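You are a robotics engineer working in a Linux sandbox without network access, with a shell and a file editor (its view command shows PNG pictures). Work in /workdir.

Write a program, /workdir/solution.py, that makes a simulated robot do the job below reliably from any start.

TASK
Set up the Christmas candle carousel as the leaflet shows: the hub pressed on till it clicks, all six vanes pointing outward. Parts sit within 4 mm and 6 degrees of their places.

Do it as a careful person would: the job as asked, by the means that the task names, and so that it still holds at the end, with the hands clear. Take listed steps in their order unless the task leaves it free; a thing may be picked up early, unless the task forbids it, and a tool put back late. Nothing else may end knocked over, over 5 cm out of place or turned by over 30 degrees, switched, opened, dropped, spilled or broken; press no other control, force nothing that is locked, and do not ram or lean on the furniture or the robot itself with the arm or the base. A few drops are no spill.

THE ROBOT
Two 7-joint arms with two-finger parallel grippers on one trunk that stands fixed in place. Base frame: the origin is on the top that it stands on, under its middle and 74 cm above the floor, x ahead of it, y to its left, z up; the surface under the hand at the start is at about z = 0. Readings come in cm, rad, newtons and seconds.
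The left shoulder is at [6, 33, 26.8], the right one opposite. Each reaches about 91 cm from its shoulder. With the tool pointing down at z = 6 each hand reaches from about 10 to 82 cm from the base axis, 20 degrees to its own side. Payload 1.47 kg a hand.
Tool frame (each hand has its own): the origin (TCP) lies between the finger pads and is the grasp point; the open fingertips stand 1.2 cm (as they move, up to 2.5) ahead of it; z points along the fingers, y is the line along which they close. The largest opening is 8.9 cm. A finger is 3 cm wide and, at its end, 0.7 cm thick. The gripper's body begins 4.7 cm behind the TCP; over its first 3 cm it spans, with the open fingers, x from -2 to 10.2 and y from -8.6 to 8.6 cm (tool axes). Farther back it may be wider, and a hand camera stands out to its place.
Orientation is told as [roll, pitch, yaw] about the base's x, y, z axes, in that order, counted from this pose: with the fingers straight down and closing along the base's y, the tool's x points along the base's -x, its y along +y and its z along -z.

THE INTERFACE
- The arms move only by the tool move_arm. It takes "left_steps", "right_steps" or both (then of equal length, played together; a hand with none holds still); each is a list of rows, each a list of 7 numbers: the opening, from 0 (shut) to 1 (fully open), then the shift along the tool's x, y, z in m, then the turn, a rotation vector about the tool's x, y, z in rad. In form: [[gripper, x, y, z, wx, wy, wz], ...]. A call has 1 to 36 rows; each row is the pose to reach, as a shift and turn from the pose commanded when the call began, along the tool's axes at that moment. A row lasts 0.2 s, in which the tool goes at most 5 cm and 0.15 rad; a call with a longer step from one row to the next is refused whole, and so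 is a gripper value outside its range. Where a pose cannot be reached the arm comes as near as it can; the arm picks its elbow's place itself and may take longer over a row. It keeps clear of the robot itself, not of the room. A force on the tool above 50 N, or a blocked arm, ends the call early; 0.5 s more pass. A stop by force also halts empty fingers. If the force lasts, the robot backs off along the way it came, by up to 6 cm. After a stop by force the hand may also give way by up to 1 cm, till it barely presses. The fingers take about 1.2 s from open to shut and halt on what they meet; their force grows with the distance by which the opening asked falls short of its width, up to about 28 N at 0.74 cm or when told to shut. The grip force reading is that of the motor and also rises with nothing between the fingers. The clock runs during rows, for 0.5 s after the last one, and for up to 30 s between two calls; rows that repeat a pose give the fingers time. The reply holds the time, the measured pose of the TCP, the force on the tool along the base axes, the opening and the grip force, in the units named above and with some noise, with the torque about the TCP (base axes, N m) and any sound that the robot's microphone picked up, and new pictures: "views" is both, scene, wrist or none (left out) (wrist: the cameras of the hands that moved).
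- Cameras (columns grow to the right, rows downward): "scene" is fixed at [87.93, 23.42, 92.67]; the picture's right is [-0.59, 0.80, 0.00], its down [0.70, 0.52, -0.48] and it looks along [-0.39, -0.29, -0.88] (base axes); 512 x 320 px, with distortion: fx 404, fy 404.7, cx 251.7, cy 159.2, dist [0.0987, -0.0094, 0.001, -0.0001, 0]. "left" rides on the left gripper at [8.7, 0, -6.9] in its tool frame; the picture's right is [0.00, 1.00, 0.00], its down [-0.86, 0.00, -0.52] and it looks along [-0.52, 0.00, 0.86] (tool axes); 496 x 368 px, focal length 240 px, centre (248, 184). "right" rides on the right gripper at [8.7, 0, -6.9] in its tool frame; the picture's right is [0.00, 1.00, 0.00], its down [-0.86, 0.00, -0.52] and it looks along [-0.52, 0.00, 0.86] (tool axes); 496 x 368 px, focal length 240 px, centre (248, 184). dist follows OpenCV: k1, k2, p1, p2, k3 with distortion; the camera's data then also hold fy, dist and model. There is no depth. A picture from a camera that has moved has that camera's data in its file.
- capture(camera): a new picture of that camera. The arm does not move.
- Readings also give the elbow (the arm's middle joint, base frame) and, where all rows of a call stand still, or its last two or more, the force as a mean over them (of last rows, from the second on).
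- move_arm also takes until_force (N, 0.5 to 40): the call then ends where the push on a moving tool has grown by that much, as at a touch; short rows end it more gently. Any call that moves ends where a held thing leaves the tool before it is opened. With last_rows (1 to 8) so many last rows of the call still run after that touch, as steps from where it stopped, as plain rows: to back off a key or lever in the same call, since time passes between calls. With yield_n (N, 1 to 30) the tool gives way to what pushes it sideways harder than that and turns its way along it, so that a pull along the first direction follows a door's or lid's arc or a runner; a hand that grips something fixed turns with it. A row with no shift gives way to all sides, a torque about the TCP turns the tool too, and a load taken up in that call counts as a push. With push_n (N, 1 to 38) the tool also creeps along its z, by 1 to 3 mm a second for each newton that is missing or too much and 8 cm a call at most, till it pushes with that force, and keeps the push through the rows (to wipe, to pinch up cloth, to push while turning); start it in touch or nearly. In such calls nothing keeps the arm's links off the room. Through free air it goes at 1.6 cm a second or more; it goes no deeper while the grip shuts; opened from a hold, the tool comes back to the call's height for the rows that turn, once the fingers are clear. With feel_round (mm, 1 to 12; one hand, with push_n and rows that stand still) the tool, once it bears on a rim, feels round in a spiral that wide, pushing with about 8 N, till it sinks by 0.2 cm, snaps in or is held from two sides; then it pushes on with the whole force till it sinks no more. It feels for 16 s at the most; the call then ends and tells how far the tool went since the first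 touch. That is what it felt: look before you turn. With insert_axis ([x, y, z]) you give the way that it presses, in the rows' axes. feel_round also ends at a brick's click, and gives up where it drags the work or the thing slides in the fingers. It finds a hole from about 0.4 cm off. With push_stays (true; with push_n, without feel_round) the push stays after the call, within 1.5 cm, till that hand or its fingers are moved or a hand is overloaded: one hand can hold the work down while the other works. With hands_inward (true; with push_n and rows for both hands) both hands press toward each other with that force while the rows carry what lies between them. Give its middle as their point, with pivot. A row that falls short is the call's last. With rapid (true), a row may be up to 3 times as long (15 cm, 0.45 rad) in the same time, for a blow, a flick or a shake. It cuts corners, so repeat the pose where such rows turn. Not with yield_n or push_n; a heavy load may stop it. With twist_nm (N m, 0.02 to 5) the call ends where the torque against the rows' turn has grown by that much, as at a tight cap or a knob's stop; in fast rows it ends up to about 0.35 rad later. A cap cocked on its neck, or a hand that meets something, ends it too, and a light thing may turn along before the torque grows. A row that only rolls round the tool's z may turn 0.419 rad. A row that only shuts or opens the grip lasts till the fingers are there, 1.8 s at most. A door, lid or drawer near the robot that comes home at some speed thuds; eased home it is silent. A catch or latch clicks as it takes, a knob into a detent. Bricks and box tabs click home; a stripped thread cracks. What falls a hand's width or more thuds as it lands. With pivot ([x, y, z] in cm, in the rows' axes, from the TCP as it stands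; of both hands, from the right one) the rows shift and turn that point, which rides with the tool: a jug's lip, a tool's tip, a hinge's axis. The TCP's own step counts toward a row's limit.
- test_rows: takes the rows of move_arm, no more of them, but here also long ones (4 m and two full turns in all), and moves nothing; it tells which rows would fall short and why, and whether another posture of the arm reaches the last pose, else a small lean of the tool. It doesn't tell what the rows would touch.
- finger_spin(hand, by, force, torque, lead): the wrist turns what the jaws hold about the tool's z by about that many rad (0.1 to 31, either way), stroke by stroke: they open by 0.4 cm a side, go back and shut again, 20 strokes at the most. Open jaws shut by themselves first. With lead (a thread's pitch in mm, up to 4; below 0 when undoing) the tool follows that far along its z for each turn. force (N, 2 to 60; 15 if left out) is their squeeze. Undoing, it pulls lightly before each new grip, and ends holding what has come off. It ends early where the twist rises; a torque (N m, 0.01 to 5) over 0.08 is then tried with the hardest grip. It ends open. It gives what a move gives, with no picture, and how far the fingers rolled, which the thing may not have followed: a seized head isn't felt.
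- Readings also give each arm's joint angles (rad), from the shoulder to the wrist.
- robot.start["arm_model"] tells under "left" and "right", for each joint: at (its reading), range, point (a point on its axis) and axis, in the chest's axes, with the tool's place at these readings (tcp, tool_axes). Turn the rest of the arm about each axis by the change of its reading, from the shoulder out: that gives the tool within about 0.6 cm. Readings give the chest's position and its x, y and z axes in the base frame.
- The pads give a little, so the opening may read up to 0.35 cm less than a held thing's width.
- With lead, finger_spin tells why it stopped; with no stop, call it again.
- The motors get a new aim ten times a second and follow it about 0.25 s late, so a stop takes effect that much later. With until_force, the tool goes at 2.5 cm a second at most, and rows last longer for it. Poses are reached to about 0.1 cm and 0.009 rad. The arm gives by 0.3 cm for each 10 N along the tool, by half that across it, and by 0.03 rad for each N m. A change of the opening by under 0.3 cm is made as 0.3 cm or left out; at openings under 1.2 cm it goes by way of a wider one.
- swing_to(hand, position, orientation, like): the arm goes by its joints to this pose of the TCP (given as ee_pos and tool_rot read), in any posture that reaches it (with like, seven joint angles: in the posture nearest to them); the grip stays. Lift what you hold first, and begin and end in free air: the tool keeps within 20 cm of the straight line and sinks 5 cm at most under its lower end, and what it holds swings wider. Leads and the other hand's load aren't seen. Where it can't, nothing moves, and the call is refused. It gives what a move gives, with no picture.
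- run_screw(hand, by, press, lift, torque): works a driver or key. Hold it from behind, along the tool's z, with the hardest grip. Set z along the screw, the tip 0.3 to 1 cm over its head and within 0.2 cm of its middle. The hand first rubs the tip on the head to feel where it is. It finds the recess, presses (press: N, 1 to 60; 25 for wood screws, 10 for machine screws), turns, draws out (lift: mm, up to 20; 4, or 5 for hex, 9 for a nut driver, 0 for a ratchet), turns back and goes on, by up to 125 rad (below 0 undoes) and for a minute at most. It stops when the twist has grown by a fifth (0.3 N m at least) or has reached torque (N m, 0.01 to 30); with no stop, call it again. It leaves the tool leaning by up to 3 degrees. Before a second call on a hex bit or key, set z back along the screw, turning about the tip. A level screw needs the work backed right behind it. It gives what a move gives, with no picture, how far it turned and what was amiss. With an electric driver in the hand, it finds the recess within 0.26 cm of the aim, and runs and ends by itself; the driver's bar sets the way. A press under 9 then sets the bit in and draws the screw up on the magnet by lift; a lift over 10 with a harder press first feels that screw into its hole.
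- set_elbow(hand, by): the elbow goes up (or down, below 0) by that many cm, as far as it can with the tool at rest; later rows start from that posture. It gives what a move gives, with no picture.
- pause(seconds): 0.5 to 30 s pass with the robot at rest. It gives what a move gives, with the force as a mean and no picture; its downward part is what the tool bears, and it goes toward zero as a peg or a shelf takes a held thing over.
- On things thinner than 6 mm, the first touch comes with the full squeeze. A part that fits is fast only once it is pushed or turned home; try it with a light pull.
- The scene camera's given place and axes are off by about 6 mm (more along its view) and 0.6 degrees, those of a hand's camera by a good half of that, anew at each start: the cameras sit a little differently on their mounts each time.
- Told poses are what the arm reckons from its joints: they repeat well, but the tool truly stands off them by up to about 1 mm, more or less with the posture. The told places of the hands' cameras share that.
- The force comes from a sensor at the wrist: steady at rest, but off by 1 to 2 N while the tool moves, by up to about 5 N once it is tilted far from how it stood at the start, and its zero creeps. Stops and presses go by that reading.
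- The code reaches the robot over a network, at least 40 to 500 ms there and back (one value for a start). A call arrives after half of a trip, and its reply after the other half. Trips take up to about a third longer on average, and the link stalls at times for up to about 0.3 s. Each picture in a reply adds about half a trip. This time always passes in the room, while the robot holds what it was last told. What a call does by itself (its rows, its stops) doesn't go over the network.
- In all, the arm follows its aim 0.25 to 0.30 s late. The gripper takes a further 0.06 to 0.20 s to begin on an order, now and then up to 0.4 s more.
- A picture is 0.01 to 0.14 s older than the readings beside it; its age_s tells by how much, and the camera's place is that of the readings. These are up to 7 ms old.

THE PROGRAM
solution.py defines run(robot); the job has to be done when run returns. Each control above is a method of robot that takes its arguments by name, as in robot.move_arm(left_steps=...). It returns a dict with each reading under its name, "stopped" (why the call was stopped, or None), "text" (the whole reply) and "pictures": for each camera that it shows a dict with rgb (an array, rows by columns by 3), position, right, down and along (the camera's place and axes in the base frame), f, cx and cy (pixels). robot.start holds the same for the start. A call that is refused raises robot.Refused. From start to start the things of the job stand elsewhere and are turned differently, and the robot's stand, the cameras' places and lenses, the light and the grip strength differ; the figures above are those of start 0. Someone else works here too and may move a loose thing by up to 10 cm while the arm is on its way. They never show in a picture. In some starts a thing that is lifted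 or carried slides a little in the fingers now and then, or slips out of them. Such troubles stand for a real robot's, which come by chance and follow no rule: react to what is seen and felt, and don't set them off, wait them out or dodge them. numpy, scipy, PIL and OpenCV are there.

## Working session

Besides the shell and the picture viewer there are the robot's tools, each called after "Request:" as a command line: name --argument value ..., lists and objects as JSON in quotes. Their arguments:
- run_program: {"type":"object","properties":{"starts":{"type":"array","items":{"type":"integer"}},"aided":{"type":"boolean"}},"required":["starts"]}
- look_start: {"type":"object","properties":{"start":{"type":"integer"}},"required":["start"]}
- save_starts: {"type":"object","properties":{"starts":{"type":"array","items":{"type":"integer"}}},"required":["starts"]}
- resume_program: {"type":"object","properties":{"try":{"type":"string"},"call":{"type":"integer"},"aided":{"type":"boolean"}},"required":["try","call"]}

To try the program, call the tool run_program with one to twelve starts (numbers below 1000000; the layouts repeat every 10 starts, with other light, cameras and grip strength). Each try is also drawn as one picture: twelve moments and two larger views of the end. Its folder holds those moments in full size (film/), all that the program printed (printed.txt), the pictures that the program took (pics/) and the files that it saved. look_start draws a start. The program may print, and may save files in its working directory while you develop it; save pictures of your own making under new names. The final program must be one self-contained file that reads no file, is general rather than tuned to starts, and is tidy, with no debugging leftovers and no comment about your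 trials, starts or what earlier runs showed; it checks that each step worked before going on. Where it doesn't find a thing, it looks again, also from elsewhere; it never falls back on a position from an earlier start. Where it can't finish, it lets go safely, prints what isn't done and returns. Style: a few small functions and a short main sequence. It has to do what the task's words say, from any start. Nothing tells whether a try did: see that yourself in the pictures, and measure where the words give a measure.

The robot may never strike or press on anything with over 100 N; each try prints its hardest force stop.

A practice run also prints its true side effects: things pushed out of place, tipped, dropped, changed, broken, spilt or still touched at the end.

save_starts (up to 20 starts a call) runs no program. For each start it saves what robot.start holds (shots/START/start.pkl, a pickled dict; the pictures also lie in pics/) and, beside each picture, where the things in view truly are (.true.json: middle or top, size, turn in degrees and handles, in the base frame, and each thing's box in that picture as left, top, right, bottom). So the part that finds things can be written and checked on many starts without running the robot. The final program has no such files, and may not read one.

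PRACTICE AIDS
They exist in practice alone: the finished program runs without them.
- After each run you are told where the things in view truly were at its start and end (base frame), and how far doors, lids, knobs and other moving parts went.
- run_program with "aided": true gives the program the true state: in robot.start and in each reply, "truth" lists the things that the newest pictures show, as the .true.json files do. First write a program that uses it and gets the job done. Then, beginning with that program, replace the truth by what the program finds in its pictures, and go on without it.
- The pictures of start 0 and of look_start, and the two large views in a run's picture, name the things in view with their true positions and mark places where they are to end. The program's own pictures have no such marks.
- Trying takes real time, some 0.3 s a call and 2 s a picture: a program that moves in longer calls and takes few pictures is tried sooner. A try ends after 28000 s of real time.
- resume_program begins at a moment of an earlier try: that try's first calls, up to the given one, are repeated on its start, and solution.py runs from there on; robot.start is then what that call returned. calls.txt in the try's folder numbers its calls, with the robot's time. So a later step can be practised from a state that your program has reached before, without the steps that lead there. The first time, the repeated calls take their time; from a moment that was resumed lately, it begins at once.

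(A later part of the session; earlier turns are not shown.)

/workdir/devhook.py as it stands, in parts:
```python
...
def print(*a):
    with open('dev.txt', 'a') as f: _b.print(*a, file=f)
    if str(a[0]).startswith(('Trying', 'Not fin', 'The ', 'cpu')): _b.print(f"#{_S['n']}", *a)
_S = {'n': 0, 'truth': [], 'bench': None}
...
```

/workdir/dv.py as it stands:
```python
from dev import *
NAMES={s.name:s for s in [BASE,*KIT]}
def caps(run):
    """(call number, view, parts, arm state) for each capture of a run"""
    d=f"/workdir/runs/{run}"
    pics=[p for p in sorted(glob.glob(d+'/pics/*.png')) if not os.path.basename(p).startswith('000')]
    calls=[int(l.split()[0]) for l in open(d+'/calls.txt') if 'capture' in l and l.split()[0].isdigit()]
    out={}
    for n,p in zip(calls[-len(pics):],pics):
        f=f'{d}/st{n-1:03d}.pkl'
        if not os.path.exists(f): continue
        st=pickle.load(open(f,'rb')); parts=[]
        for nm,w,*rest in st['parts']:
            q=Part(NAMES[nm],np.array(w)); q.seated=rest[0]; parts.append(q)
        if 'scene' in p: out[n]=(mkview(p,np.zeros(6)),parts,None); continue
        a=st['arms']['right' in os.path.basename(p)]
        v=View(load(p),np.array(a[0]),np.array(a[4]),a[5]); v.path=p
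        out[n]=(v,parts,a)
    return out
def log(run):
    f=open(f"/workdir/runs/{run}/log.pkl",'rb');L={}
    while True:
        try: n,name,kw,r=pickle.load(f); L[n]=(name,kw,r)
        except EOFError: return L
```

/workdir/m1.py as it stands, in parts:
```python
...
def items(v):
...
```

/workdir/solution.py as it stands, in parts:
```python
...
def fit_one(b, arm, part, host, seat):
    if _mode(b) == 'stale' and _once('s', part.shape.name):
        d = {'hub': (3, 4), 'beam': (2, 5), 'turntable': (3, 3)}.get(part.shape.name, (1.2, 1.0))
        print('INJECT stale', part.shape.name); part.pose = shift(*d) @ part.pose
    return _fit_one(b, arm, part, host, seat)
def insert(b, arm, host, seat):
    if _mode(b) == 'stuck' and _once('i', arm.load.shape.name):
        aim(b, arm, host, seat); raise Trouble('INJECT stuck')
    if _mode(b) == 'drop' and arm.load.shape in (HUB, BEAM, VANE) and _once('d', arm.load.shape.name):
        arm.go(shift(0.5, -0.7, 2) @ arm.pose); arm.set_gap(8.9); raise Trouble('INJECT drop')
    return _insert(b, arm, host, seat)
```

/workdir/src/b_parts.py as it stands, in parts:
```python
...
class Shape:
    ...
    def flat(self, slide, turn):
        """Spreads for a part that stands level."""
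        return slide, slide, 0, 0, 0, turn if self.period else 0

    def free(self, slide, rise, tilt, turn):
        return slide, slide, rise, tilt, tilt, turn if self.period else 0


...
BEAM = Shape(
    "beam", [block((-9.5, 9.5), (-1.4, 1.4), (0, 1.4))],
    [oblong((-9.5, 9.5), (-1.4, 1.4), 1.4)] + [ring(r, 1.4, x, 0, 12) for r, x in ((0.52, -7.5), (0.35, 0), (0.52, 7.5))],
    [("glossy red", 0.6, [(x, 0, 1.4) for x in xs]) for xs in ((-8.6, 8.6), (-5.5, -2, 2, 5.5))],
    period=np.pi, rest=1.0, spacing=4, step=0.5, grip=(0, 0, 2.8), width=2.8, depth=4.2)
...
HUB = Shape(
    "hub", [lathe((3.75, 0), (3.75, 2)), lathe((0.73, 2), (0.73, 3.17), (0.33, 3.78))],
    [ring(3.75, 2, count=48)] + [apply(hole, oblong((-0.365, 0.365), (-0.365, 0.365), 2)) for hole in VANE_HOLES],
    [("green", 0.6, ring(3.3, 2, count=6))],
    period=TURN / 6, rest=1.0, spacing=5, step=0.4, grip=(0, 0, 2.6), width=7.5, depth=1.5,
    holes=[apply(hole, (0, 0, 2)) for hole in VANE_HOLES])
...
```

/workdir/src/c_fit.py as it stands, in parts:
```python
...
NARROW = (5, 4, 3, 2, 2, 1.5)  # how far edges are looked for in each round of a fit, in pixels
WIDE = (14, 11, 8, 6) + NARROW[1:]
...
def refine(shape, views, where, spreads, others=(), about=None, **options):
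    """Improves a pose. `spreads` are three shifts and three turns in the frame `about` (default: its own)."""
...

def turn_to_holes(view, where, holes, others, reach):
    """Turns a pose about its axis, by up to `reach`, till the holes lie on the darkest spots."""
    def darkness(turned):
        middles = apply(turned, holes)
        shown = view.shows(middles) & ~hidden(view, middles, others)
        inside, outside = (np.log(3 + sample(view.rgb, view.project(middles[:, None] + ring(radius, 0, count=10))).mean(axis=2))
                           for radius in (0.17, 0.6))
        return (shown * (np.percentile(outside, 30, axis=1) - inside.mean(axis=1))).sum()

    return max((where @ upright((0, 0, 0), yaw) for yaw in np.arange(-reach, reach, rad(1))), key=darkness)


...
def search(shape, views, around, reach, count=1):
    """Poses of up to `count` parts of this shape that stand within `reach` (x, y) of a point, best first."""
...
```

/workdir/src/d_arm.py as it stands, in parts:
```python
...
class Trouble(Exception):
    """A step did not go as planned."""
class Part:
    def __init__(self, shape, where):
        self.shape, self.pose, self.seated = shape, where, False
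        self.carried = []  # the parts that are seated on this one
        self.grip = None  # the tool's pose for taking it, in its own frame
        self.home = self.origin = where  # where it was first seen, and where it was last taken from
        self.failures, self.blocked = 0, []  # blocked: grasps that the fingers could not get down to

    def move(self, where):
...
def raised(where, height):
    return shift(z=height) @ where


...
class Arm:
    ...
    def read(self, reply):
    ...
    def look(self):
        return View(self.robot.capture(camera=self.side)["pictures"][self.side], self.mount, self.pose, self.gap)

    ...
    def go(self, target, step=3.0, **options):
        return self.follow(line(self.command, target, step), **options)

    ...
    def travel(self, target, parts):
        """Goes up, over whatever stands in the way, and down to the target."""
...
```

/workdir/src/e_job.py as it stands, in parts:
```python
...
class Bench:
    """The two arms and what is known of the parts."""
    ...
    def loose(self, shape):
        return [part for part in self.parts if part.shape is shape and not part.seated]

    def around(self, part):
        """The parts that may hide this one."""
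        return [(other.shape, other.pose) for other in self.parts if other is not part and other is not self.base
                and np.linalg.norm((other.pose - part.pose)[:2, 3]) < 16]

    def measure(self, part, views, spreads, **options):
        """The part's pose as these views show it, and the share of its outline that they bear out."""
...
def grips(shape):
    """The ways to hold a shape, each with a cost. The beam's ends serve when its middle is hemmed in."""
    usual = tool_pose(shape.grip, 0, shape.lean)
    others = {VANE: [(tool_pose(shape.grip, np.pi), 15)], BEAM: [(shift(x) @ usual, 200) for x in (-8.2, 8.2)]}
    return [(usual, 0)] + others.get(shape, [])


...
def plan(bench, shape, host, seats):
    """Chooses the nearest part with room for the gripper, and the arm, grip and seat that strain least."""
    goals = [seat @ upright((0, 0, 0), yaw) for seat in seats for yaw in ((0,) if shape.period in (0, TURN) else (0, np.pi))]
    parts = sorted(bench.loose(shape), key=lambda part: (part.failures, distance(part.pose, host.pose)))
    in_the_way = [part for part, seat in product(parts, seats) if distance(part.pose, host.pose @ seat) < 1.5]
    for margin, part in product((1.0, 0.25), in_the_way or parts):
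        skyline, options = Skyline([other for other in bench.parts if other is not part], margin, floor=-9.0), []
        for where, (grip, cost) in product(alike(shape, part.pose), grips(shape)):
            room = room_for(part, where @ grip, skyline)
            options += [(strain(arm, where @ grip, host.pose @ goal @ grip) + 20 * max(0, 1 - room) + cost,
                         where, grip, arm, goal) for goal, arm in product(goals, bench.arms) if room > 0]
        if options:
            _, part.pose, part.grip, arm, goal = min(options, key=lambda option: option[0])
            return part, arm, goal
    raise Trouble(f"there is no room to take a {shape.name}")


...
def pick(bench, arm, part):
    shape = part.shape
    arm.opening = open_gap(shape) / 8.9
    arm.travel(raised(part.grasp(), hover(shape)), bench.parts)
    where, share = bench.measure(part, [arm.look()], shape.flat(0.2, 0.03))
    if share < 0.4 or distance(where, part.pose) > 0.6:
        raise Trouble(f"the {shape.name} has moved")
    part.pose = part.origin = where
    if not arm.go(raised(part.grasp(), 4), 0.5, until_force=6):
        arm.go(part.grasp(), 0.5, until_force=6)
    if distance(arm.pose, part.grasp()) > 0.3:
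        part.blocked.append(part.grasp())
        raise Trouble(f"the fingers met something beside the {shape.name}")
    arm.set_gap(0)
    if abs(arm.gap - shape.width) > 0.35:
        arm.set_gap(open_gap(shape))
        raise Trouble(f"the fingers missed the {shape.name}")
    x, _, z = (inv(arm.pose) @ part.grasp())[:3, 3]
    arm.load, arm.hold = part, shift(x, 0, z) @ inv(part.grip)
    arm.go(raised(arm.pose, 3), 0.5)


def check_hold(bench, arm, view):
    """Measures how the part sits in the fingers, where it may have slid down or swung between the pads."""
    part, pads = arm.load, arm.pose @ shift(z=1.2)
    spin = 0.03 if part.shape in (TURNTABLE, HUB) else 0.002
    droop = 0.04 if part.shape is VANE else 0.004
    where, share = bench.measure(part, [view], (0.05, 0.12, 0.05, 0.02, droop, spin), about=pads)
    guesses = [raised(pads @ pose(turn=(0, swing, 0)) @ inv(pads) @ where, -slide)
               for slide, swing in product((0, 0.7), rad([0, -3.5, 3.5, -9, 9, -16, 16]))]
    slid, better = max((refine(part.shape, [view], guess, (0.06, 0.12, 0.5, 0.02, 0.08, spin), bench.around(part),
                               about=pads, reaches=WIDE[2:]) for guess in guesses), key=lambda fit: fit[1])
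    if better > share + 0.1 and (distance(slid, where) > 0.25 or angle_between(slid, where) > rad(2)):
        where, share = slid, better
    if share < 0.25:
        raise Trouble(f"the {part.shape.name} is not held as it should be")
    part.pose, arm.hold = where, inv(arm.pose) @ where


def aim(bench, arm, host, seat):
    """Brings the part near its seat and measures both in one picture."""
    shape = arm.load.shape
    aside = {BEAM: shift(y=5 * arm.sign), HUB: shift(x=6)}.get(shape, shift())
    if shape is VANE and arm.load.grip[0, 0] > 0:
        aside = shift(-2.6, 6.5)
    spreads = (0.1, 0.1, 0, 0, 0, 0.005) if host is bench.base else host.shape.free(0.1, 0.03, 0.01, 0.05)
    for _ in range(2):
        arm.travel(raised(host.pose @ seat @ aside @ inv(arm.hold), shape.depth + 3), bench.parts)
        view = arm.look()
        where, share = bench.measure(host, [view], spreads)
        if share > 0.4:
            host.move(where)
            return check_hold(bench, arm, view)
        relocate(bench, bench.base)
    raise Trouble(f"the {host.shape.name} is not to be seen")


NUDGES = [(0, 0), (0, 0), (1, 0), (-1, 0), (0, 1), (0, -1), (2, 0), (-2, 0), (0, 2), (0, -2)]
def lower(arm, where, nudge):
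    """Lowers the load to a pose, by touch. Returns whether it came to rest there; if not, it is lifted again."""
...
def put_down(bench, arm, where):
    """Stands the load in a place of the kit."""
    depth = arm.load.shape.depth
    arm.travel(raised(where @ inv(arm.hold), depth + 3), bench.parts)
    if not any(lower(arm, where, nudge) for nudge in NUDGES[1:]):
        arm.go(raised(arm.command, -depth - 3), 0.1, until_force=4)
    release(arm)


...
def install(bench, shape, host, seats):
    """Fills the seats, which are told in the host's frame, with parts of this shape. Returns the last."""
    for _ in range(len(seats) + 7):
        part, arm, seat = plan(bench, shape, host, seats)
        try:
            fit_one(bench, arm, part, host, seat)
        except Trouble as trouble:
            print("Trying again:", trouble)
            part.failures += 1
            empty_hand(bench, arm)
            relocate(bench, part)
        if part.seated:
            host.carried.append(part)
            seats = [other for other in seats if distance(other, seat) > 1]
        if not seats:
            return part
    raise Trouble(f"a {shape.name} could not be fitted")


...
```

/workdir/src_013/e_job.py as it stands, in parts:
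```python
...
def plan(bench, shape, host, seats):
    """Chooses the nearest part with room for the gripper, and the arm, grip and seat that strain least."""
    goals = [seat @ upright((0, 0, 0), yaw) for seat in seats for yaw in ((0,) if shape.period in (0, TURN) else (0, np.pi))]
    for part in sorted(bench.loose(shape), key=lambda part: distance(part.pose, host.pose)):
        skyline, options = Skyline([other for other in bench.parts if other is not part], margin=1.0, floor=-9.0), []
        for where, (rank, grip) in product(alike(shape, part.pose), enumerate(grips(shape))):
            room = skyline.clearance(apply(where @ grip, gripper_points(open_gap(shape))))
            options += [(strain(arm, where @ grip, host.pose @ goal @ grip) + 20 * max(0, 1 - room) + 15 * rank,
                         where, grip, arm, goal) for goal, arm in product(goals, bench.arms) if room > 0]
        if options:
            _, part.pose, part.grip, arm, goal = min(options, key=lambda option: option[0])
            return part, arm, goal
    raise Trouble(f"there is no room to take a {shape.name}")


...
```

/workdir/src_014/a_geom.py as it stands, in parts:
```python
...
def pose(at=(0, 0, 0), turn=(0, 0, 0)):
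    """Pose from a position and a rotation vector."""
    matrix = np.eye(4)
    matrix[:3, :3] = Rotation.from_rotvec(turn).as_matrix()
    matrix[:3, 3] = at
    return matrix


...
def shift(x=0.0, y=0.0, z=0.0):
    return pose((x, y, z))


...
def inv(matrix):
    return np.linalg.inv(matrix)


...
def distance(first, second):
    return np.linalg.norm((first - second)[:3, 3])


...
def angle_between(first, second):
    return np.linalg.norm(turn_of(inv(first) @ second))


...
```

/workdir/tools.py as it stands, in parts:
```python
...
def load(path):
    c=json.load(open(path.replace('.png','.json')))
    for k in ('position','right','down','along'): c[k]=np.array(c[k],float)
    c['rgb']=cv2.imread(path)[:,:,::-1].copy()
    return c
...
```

```bash
cd /workdir && sed -n 48,60p runs/015_start20/dev.txt | cut -c1-260; for f in runs/01[45]*/dev.txt; do echo $(echo $f | cut -d/ -f2) $(grep ^calib $f | sed 's/calib //; s/tilt.*//' | tr '\n' ' '); done | cut -c1-220
```

```text
  hold #87 [-0.08  0.14 -0.04] [ 0.6 -0.  -0. ] TRUE-est [ 0.14 -0.04 -0.07] yaw-179.0 tilt4
   #89 t240 r {'until_force': 6} [50.78, -13.18, 10.02] F[-0.1, 0.1, 1.2] g2.4 el[21.49, -21.08, 49.2] j7 0.099 stopped in row 11 (right hand): touch
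   #92 t248 r {'until_force': 8} [50.71, -13.25, 13.05] F[-0.4, 0.3, 0.3] g2.4 el[20.81, -21.91, 50.09] j7 0.122 
  #93 fit turntable [ 46.55 -13.51   3.13] yaw-177.7 tilt[0.3 0.1] moved[ 0.01  0.01 -0.01] [ 0.1 -0.2  0. ] share 0.85 TRUE-est [ 0.2  -0.01  0.07] yaw92.0 tilt0
  #93 fit tree [ 50.13 -13.35   9.31] yaw-178.1 tilt[ 0.2 -0.7] moved[ 0.01 -0.05  0.03] [-0.6 -0.  -0.2] share 0.56 TRUE-est [ 0.16 -0.01 -0.01] yaw-175.0 tilt2
  hold #93 [-0.11  0.13 -0.07] [ 1.3 -0.  -0. ] TRUE-est [ 0.16 -0.01 -0.01] yaw-175.0 tilt2
   #95 t254 r {'until_force': 6} [50.79, -13.19, 9.27] F[-0.1, 0.2, 1.0] g2.4 el[21.93, -20.89, 48.91] j7 0.113 stopped in row 18 (right hand): touch
   #96 t256 r {'until_force': 6} [50.78, -13.35, 9.27] F[0.4, 0.4, 2.5] g2.4 el[21.81, -21.1, 49.01] j7 0.138 
  release #96 at [ 50.2  -13.51   5.53] yaw-179.8 tilt[0.2 0.4]
  #99 fit tree [ 50.13 -13.5    5.55] yaw-179.8 tilt[0.2 0.2] moved[ 0.06 -0.01  0.02] [-0.2  0.  -0. ] share 0.75 TRUE-est [ 0.16 -0.01 -0.05] yaw-176.0 tilt0
  inplace True tree off[-0.01 -0.    0.1 ] [0.1 0.2 0.2]
PICK #99 pillar right [36.68  4.5   1.4 ] yaw-150.0 tilt[0. 0.]
  #101 fit pillar [36.61  4.42  1.4 ] yaw-150.0 tilt[0. 0.] moved[0.1  0.04 0.  ] [0. 0. 0.] share 0.59 TRUE-est [0.19 0.08 0.05] yaw90.0 tilt0
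014_start15 left [-0.08 0.4 0.42 -0.13 0.3 -0.07] [ 46.91 -13.45 1. ] yaw0.1 right [-0.2 -0.03 0.07 0.27 0.07 0.3 ] [ 46.79 -13.48 1. ] yaw-0.1
014_start16 left [ 0.39 -0.26 -0.01 -0.27 -0.5 -0.05] [ 46.77 -13.52 1. ] yaw0.1 right [ 0.18 -0.24 -0.75 0.3 0.04 -0.07] [ 46.77 -13.44 1. ] yaw-0.1
014_start17 left [ 0.09 -0.5 0.17 -0.48 -0.15 0.02] [ 46.78 -13.52 1. ] yaw0.1 right [ 0. -0. 0.43 -0.03 0.26 -0. ] [ 46.69 -13.42 1. ] yaw-0.1
014_start18 left [ 0.3 0.21 -0.37 0.23 0.2 -0.12] [ 46.82 -13.58 1. ] yaw-0.1 right [-0.16 -0.11 0.25 0.13 -0.07 0.22] [ 46.75 -13.61 1. ] yaw-0.1
014_start19 left [ 0.19 -0.28 -0.06 -0.07 0.05 -0.01] [ 51.8 -13.51 1. ] yaw0.0 right [ 0.16 0.06 0.1 -0.4 -0.07 0.1 ] [ 51.75 -13.45 1. ] yaw-0.0
014_start20 left [-0.31 0.19 0.98 -0.07 -0.24 -0.12] [ 46.8 -13.53 1. ] yaw0.1 right [-0.11 0.62 0.6 0.23 0.26 -0.16] [ 46.54 -13.54 1. ] yaw0.1
014_start21 left [ 0.14 -0.31 0.22 -0.24 0.03 0.01] [ 51.87 -13.56 1. ] yaw0.1 right [ 0.15 0.05 -0.35 0.28 0.28 -0.01] [ 51.75 -13.58 1. ] yaw0.1
014_start22 left [-0.29 -0.4 -0.17 0.1 -0.51 0.58] [ 46.77 -13.47 1. ] yaw-0.1 right [ 0.32 -0.42 0.19 0.35 0.18 0.26] [ 46.73 -13.49 1. ] yaw-0.1
014_start23 left [ 0.28 -0.08 0.28 -0.41 0.29 -0.47] [ 46.87 -13.52 1. ] yaw0.1 right [ 0.48 -0.09 0.25 0.12 0.38 0.61] [ 46.78 -13.45 1. ] yaw-0.0
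014_start24 left [ 0.14 0.04 -0.11 0.02 0.18 -0.18] [ 46.73 -13.54 1. ] yaw0.2 right [ 0.24 0.07 0.23 -0.15 -0.36 -0.18] [ 46.74 -13.5 1. ] yaw-0.0
014_start25 left [-0.35 -0.28 -0.31 -0.49 -0.21 0.27] [ 46.86 -13.52 1. ] yaw-0.0 right [ 0.04 0.13 -0.21 -0.25 0.17 0.09] [ 46.88 -13.43 1. ] yaw-0.0
014_start26 left [ 0.16 0.11 -0.22 0.34 -0.11 -0.03] [ 46.74 -13.57 1. ] yaw-0.1 right [ 0.17 -0.02 -1.02 -0.3 -0.06 0.04] [ 46.74 -13.43 1. ] yaw0.3
015_start20 left [-0.32 0.26 0.99 0.08 -0.23 0.02] [ 46.8 -13.55 1. ] yaw0.0 right [-0.1 0.63 0.6 0.27 0.22 -0.04] [ 46.54 -13.54 1. ] yaw-0.0
015_start25 left [-0.35 -0.24 -0.3 -0.39 -0.23 0.35] [ 46.86 -13.52 1. ] yaw-0.1 right [ 0.03 0.18 -0.2 -0.16 0.24 -0.06] [ 46.86 -13.44 1. ] yaw0.2
015_start26 left [ 0.17 0.12 -0.23 0.34 -0.1 -0.05] [ 46.74 -13.58 1. ] yaw-0.0 right [ 0.17 -0.02 -1.02 -0.33 -0.06 0.09] [ 46.74 -13.44 1. ] yaw0.2
015_start27 left [ 0.43 0.02 0.32 -0.14 0.26 -0.44] [ 46.81 -13.47 1. ] yaw-0.0 right [ 0.23 0.08 0.7 -0.26 0.03 -0.08] [ 46.86 -13.58 1. ] yaw0.1
015_start28 left [ 0.04 0.11 0.11 0.14 -0.1 -0.13] [ 46.82 -13.49 1. ] yaw0.0 right [ 0.44 0.05 0.38 -0.25 -0.1 -0.1 ] [ 46.82 -13.54 1. ] yaw-0.0
015_start29 left [-0.09 0.12 -0.73 -0.05 -0.1 0. ] [ 51.8 -13.55 1. ] yaw-0.1 right [-0.22 0.17 -0.35 0.21 0.13 -0.16] [ 51.76 -13.59 1. ] yaw0.1
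015_start30 left [-0.12 0.2 0.1 -0.41 -0.02 -0.02] [ 46.74 -13.5 1. ] yaw0.1 right [ 0.07 -0.12 -0.12 0.21 -0.28 -0.02] [ 46.74 -13.49 1. ] yaw-0.0
015_start31 left [ 0.01 -0.24 -1.07 -0.14 0.02 0.14] [ 51.9 -13.51 1. ] yaw-0.1 right [ 0.14 -0.4 0.52 -0.23 -0.27 -0.11] [ 51.82 -13.62 1. ] yaw-0.2
015_start32 left [-0.22 -0.03 0.09 -0.44 0.06 0.09] [ 46.78 -13.53 1. ] yaw-0.2 right [ 0.15 0.19 -0.05 -0.13 -0.06 0.27] [ 46.89 -13.48 1. ] yaw-0.2
015_start33 left [-0.06 0.08 0.03 -0.24 0.18 0.03] [ 46.77 -13.54 1. ] yaw0.0 right [-0.28 -0.25 0.32 -0.25 0.31 0.18] [ 46.78 -13.51 1. ] yaw0.2
015_start34 left [-0.35 -0.01 0.09 0.15 0.19 -0.09] [ 46.76 -13.46 1. ] yaw0.0 right [ 0.06 0.3 -0.21 0.34 0.14 0.18] [ 46.8 -13.4 1. ] yaw0.1
015_start4 left [ 0.17 -0.2 -0.17 0.36 0.08 0.06] [ 46.76 -13.51 1. ] yaw-0.1 right [ 0.29 -0.08 -0.36 0.04 0.02 0.08] [ 46.8 -13.44 1. ] yaw0.1
```

```bash
cd /workdir && cp -r src src_015 && python3 - <<'EOF'
import re
p='src/e_job.py'; s=open(p).read()
def rep(a,b):
    global s
    assert s.count(a)==1,a
    s=s.replace(a,b)
rep("key=lambda part: (part.failures, distance(part.pose, host.pose)))","key=lambda part: distance(part.pose, host.pose))")
rep("            part.failures += 1\n","")
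rep("""    where, share = bench.measure(part, [arm.look()], shape.flat(0.2, 0.03))
    if share < 0.4 or distance(where, part.pose) > 0.6:
""","""    view = arm.look()
    where, share = best_fit(bench.measure(part, [view], shape.flat(0.2, 0.03), reaches=way) for way in (NARROW, WIDE))
    if share < 0.4 or distance(where, part.pose) > 0.6:
""")
rep('''def check_hold(bench, arm, view):''','''def check_middle(bench, arm, view):
    """A beam that was moved along itself is still caught by the fingers, but not by its middle."""
    beam = arm.load
    shares = {x: refine(BEAM, [view], beam.pose @ shift(x), BEAM.free(0.15, 0.1, 0.02, 0.002), bench.around(beam),
                        reaches=NARROW[2:])[1] for x in np.arange(-9, 9.1, 0.5)}
    off = max(shares, key=shares.get)
    if shares[off] > shares[0] + 0.08:
        beam.origin, arm.hold = beam.origin @ shift(off), arm.hold @ shift(off)
        raise Trouble("the beam is not held by its middle")


def check_hold(bench, arm, view):''')
rep("""    slid, better = max((refine(part.shape, [view], guess, (0.06, 0.12, 0.5, 0.02, 0.08, spin), bench.around(part),
                               about=pads, reaches=WIDE[2:]) for guess in guesses), key=lambda fit: fit[1])
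""","""    slid, better = best_fit(refine(part.shape, [view], guess, (0.06, 0.12, 0.5, 0.02, 0.08, spin), bench.around(part),
                                   about=pads, reaches=WIDE[2:]) for guess in guesses)
""")
rep("""    part.pose, arm.hold = where, inv(arm.pose) @ where

""","""    part.pose, arm.hold = where, inv(arm.pose) @ where
    if part.shape is BEAM:
        check_middle(bench, arm, view)

""")
rep('''    """Stands the load in a place of the kit."""
    depth = arm.load.shape.depth
    arm.travel(raised(where @ inv(arm.hold), depth + 3), bench.parts)
    if not any(lower(arm, where, nudge) for nudge in NUDGES[1:]):
        arm.go(raised(arm.command, -depth - 3), 0.1, until_force=4)
''','''    """Stands the load in its rack, or lays it on the mat."""
    shape, tool = arm.load.shape, where @ inv(arm.hold)
    arm.travel(raised(tool, shape.depth + 3), bench.parts)
    if shape in (BEAM, HUB) or not any(lower(arm, where, nudge) for nudge in NUDGES[1:]):
        arm.go(raised(tool, -0.8), 0.1, until_force=4)
''')
open(p,'w').write(s)
p='src/d_arm.py'; s=open(p).read()
rep("        self.failures, self.blocked = 0, []  # blocked: grasps that the fingers could not get down to\n","        self.blocked = []  # grasps that the fingers could not get down to\n")
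open(p,'w').write(s)
p='src/c_fit.py'; s=open(p).read()
rep('''def turn_to_holes(''','''def best_fit(fits):
    return max(fits, key=lambda fit: fit[1])


def turn_to_holes(''')
open(p,'w').write(s)
EOF
cat > t_hover.py <<'EOF'
from dv import *
import re,sys
class B(Bench):
    def __init__(s,parts): s.parts=parts; s.base=parts[0]
for run in sys.argv[1:]:
    txt=open(f'runs/{run}/dev.txt').read(); C=caps(run); out=[]
    for blk in txt.split('PICK ')[1:]:
        m=re.search(r"#(\d+) fit (\w+) \[(.*?)\].*TRUE-est \[(.*?)\]",blk)
        if not m or int(m[1]) not in C: continue
        v,parts,a=C[int(m[1])]; at=np.array(m[3].split(),float); true=at+np.array(m[4].split(),float)
        P=min((p for p in parts if p.shape.name==m[2]),key=lambda p:np.linalg.norm(p.pose[:3,3]-at))
        f=[B(parts).measure(P,[v],P.shape.flat(0.2,0.03),reaches=w) for w in (NARROW,WIDE)]
        d=distance(f[0][0],f[1][0]); an=np.degrees(angle_between(f[0][0],f[1][0]))
        if d>0.04 or an>0.7: out.append(f"#{m[1]} {m[2]} sh {f[0][1]:.2f}/{f[1][1]:.2f} err {np.linalg.norm((f[0][0][:3,3]-true)[:2]):.2f}/{np.linalg.norm((f[1][0][:3,3]-true)[:2]):.2f} d{d:.2f} {an:.1f}deg")
    print(run,out)
EOF
python3 t_hover.py $(ls runs | grep -E '^01[45]')
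```

```text
014_start15 []
014_start16 ['#30 turntable sh 0.82/0.82 err 0.04/0.04 d0.00 2.0deg']
014_start17 []
014_start18 []
014_start19 []
014_start20 []
014_start21 []
014_start22 []
014_start23 []
014_start24 []
014_start25 []
014_start26 ['#125 beam sh 0.29/0.29 err 14.11/14.15 d0.05 0.0deg']
015_start20 ['#46 tree sh 0.22/0.58 err 0.16/0.34 d0.49 0.0deg']
015_start25 []
015_start26 []
015_start27 ['#30 turntable sh 0.08/0.07 err 4.21/4.45 d0.67 3.7deg', '#98 pillar sh 0.27/0.28 err 1.78/1.78 d0.15 0.0deg', '#165 candle sh 0.29/0.26 err 1.49/1.71 d0.27 0.0deg', '#271 vane sh 0.21/0.18 err 1.52/1.91 d0.55 2.5deg']
015_start28 []
015_start29 []
015_start30 []
015_start31 ['#170 candle sh 0.76/0.59 err 0.06/0.08 d0.13 0.0deg']
015_start32 []
015_start33 []
015_start34 []
015_start4 []
```

```bash
cd /workdir && cat > t_mid.py <<'EOF'
from dv import *
import re,sys,types
class B(Bench):
    def __init__(s,parts): s.parts=parts; s.base=parts[0]
for run in sys.argv[1:]:
    txt=open(f'runs/{run}/dev.txt').read(); C=caps(run)
    ns=[int(n) for n in re.findall(r"#(\d+) fit beam .*\n  hold",txt)]
    for n in ns[:1]:
        out=[]
        for off in (0,-8,-5,-2.5,-1.2,1.2,2.5,5,8):
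            v,parts,a=C[n]; P=parts[a[2]]
            arm=types.SimpleNamespace(load=P,pose=np.array(a[4]),hold=np.array(a[3])@shift(off))
            P.pose=arm.pose@arm.hold; h0=arm.hold
            try: check_hold(B(parts),arm,v); r='ok'
            except Trouble as t: r=('mid%.1f'%((inv(h0)@arm.hold)[0,3]) if 'middle' in str(t) else 'bad')
            out.append(f'{off}:{r}')
        print(run,n,*out,flush=True)
EOF
(python3 t_mid.py $(ls runs | grep -E '^014') > v/m14.txt &) ; python3 t_mid.py $(ls runs | grep -E '^015'); sleep 5; cat v/m14.txt
```

```text
015_start20 137 0:ok -8:mid8.0 -5:mid5.0 -2.5:mid2.5 -1.2:mid1.0 1.2:mid-1.0 2.5:mid-2.5 5:mid-5.0 8:mid-8.0
015_start25 122 0:ok -8:mid8.0 -5:mid5.0 -2.5:mid2.5 -1.2:ok 1.2:mid-3.5 2.5:mid-2.5 5:mid-5.0 8:mid-8.0
015_start26 115 0:mid-8.0 -8:ok -5:mid-3.0 -2.5:mid-5.5 -1.2:mid-6.9 1.2:mid-9.0 2.5:bad 5:bad 8:bad
015_start27 155 0:ok -8:mid8.0 -5:mid5.0 -2.5:mid2.5 -1.2:mid1.0 1.2:mid-1.0 2.5:mid-2.5 5:mid-5.0 8:mid-8.0
015_start28 185 0:ok -8:mid8.0 -5:mid5.0 -2.5:mid2.5 -1.2:mid1.0 1.2:mid-1.0 2.5:mid-2.5 5:mid-5.0 8:mid-8.0
015_start29 133 0:ok -8:mid8.0 -5:mid5.0 -2.5:mid2.5 -1.2:ok 1.2:mid-4.0 2.5:mid-2.5 5:mid-5.0 8:mid-8.0
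015_start30 122 0:ok -8:mid8.0 -5:mid5.0 -2.5:mid2.5 -1.2:mid1.0 1.2:mid-1.0 2.5:mid-2.5 5:mid-5.0 8:mid-8.0
015_start31 116 0:ok -8:mid8.0 -5:mid5.0 -2.5:mid2.5 -1.2:ok 1.2:mid-4.5 2.5:mid-2.5 5:mid-5.0 8:mid-8.0
015_start32 121 0:ok -8:mid8.0 -5:mid5.0 -2.5:mid2.5 -1.2:mid1.0 1.2:mid-1.0 2.5:mid-2.5 5:mid-5.0 8:mid-8.0
015_start33 117 0:ok -8:mid8.0 -5:mid5.0 -2.5:ok -1.2:mid1.0 1.2:mid-3.5 2.5:mid-2.5 5:mid-5.0 8:mid-8.0
015_start34 115 0:ok -8:mid8.0 -5:mid5.0 -2.5:mid2.5 -1.2:mid1.0 1.2:mid-1.5 2.5:mid-2.5 5:mid-5.0 8:mid-8.0
015_start4 116 0:ok -8:mid8.0 -5:mid5.0 -2.5:mid2.5 -1.2:ok 1.2:mid-3.5 2.5:mid-2.5 5:mid-5.0 8:mid-8.0
014_start15 115 0:ok -8:mid8.0 -5:mid5.0 -2.5:mid2.5 -1.2:mid1.0 1.2:mid-1.5 2.5:mid-2.5 5:mid-5.0 8:mid-8.0
014_start16 115 0:ok -8:mid8.0 -5:mid2.9 -2.5:mid2.5 -1.2:ok 1.2:mid-1.1 2.5:mid-2.5 5:mid-5.0 8:mid-8.0
014_start17 116 0:ok -8:mid8.0 -5:mid5.0 -2.5:mid2.5 -1.2:ok 1.2:mid-4.0 2.5:mid-2.5 5:mid-5.0 8:mid-8.0
014_start18 121 0:ok -8:mid8.0 -5:mid5.0 -2.5:mid2.5 -1.2:mid1.0 1.2:mid-1.5 2.5:mid-2.5 5:mid-5.0 8:mid-8.0
014_start19 117 0:ok -8:mid8.0 -5:mid4.9 -2.5:mid2.5 -1.2:ok 1.2:mid-3.6 2.5:mid-2.5 5:mid-5.1 8:mid-7.9
014_start21 115 0:ok -8:mid8.0 -5:mid5.0 -2.5:mid2.5 -1.2:mid1.0 1.2:mid-1.0 2.5:mid-2.5 5:mid-5.0 8:mid-8.0
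014_start22 116 0:ok -8:mid8.0 -5:mid5.0 -2.5:mid2.5 -1.2:ok 1.2:mid-3.5 2.5:mid-2.5 5:mid-5.0 8:mid-8.0
014_start23 115 0:ok -8:mid8.0 -5:mid5.0 -2.5:mid2.5 -1.2:ok 1.2:mid-1.0 2.5:mid-2.5 5:mid-5.0 8:mid-8.0
014_start24 115 0:ok -8:mid8.0 -5:mid5.0 -2.5:mid2.5 -1.2:mid1.0 1.2:mid-1.0 2.5:mid-2.5 5:mid-5.0 8:mid-8.0
```

```bash
cd /workdir && grep -n "check_middle\|best_fit\|failures" src/*.py | cut -c1-120; ls shots | tr '\n' ' '; python3 - <<'EOF'
import pickle
for s in (1,2,3,5,6,7,9,11):
    try:
        d=pickle.load(open(f'/workdir/shots/{s}/start.pkl','rb')); print(s,d['left_ee_pos'])
    except Exception as e: print(s,e)
EOF
```

```text
src/c_fit.py:161:def best_fit(fits):
src/e_job.py:179:    where, share = best_fit(bench.measure(part, [view], shape.flat(0.2, 0.03), reaches=way) for way in 
src/e_job.py:197:def check_middle(bench, arm, view):
src/e_job.py:216:    slid, better = best_fit(refine(part.shape, [view], guess, (0.06, 0.12, 0.5, 0.02, 0.08, spin), benc
src/e_job.py:224:        check_middle(bench, arm, view)
0 1 10 11 12 13 14 15 16 17 18 19 2 20 21 22 23 24 25 26 27 28 29 3 4 5 6 7 8 9 1 [50.54, 8.56, 32.58]
2 [38.21, 8.51, 33.89]
3 [47.71, 11.58, 28.61]
5 [43.83, 14.83, 27.59]
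6 [38.56, 6.77, 34.13]
7 [45.6, 7.89, 27.39]
9 [37.62, 10.87, 36.15]
11 [45.54, 8.19, 27.82]
```

```bash
cd /workdir && cat > inject.py <<'EOF'

# ---- test-only fault injection
_KEY = {'stale': [37.5, 11.4, 30.2], 'stuck': [44.0, 14.2, 29.3], 'along6': [50.54, 8.56, 32.58], 'along-7': [38.21, 8.51, 33.89],
        'hemmed': [47.71, 11.58, 28.61], 'hemmedB': [37.62, 10.87, 36.15], 'along3': [43.83, 14.83, 27.59], 'huboff': [38.56, 6.77, 34.13]}
_done = set()
def _mode(b):
    p = b.robot.start['left_ee_pos']
    return next((k for k, v in _KEY.items() if np.abs(np.subtract(v, p)).max() < 0.12), '')
def _once(*k):
    if k in _done: return False
    _done.add(k); return True
_fit_one, _insert, _plan, _meas2 = fit_one, insert, plan, Bench.measure
def _m2(self, part, views, spreads, **o):
    if _S.get('fake'):
        _S['fake'] -= 1; return part.pose, 0.9
    return _meas2(self, part, views, spreads, **o)
Bench.measure = _m2
def plan(b, shape, host, seats):
    if _mode(b).startswith('hemmed') and shape is BEAM and _once('h'):
        part = b.loose(BEAM)[0]; part.blocked.append(part.pose @ grips(BEAM)[0][0]); print('INJECT hemmed')
    return _plan(b, shape, host, seats)
def fit_one(b, arm, part, host, seat):
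    m = _mode(b)
    if m == 'stale' and _once('s', part.shape.name):
        d = {'hub': (3, 4), 'beam': (2, 5), 'turntable': (3, 3)}.get(part.shape.name, (1.2, 1.0))
        print('INJECT stale', part.shape.name); part.pose = shift(*d) @ part.pose
    if m.startswith('along') and part.shape is BEAM and _once('a'):
        print('INJECT', m); part.pose = shift(0, float(m[5:])) @ part.pose; _S['fake'] = 2
    if m == 'huboff' and part.shape is HUB and _once('a'):
        print('INJECT', m); part.pose = part.pose @ shift(2.0); _S['fake'] = 2
    return _fit_one(b, arm, part, host, seat)
def insert(b, arm, host, seat):
    if _mode(b) == 'stuck' and _once('i', arm.load.shape.name):
        aim(b, arm, host, seat); raise Trouble('INJECT stuck')
    return _insert(b, arm, host, seat)
EOF
sed -n '/^def fit_one/,/^def install/p' src/e_job.py; ./build.sh devhook.py inject.py; head -30 fake.py
```

```text
def fit_one(bench, arm, part, host, seat):
    bench.make_room(arm)
    pick(bench, arm, part)
    if part.shape is BEAM and part.grip[0, 3]:  # held by an end: first to where its middle can be taken
        return put_down(bench, arm, turned_like(part, part.home))
    arm.sounds.clear()
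    insert(bench, arm, host, seat)
    square_up(bench, arm, host)
    release(arm)
    part.seated = in_place(bench, arm, part, host.pose @ seat)


def install(bench, shape, host, seats):
1166 solution.py
"""kinematic stand-in to check the code paths and routes without the simulator"""
from dev import *
from t_find import TR
class Fake:
    class Refused(Exception): pass
    def __init__(s):
        s.start=pickle.load(open('shots/0/start.pkl','rb')); s.r=dict(s.start); s.n=0; s.t=0
    def move_arm(s,**k):
        side='left' if 'left_steps' in k else 'right'; rows=np.array(k[side+'_steps']); assert len(rows)<=36
        a=s.r[side+'_tool_rot'];P=tool_pose(s.r[side+'_ee_pos'],a[2],a[1],a[0]);last=P;sg=1 if side=='left' else -1;j=list(s.r[side+'_joint angles'])
        br=lambda T:np.arctan2(T[1,3]-33*sg,T[0,3]-6)
        stop=None
        for r in rows:
            Q=P@pose(r[1:4]*100,r[4:]);d=inv(last)@Q
            assert np.linalg.norm(d[:3,3])<5 and np.linalg.norm(turn_of(d))<.15,(d,)
            j[6]+=sg*(wrap(heading(Q)-heading(last))-br(Q)+br(last));last=Q;s.top=max(s.top,Q[2,3]);s.j=max(s.j,abs(j[6]))
        s.r=dict(s.r,stopped=None,heard='snap' if 'push_n' in k else None);s.r[side+'_ee_pos']=Q[:3,3];s.r[side+'_joint angles']=j
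        s.r[side+'_tool_rot']=Rotation.from_matrix(Q[:3,:3]@np.diag([-1,1,-1])).as_euler('xyz');s.r[side+'_finger_gap']=rows[-1,0]*8.9 or s.w
        s.n+=1;s.t+=.2*len(rows)+.8;return s.r
import dev
for dx in (0,5):
    R=Fake();R.top=R.j=0;b=Bench(R);b.base=Part(BASE,upright((46.8+dx,-13.5,1)));b.parts=[b.base]
    for S in KIT: b.parts+=[Part(S,upright((x+dx,y,S.rest),{BEAM:TURN/4,VANE:-TURN/4,HUB:TURN/4}.get(S,0))) for x,y in TR[S.name]]
    Arm.look=lambda s:None; dev.check_hold=lambda *a:None; dev.lower=lambda arm,where,n:(arm.reach(where@inv(arm.hold)),True)[1]; dev.turn_to_holes=lambda v,w,*a:w; Bench.measure=lambda s,p,*a,**k:(p.pose,1)
    if not dx: pk,rl=dev.pick,dev.release
    def pick(b,a,p): R.w=p.shape.width;pk(b,a,p);R.top=0;R.j=0;print(p.shape.name,a.side,a.pose[:3,3].round(1),'yaw',round(np.degrees(heading(a.pose))),'str',round(np.linalg.norm(a.wrist(a.pose))),'tw',round(a.twist(a.pose),1),end=' -> ')
    def release(a): print(a.pose[:3,3].round(1),'yaw',round(np.degrees(heading(a.pose))),'str',round(np.linalg.norm(a.wrist(a.pose))),'tw',round(a.twist(a.pose),1),'top',round(R.top),'j',round(R.j,1));return rl(a)
    dev.pick,dev.release=pick,release
    assemble(b);print(R.n,R.t)
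```

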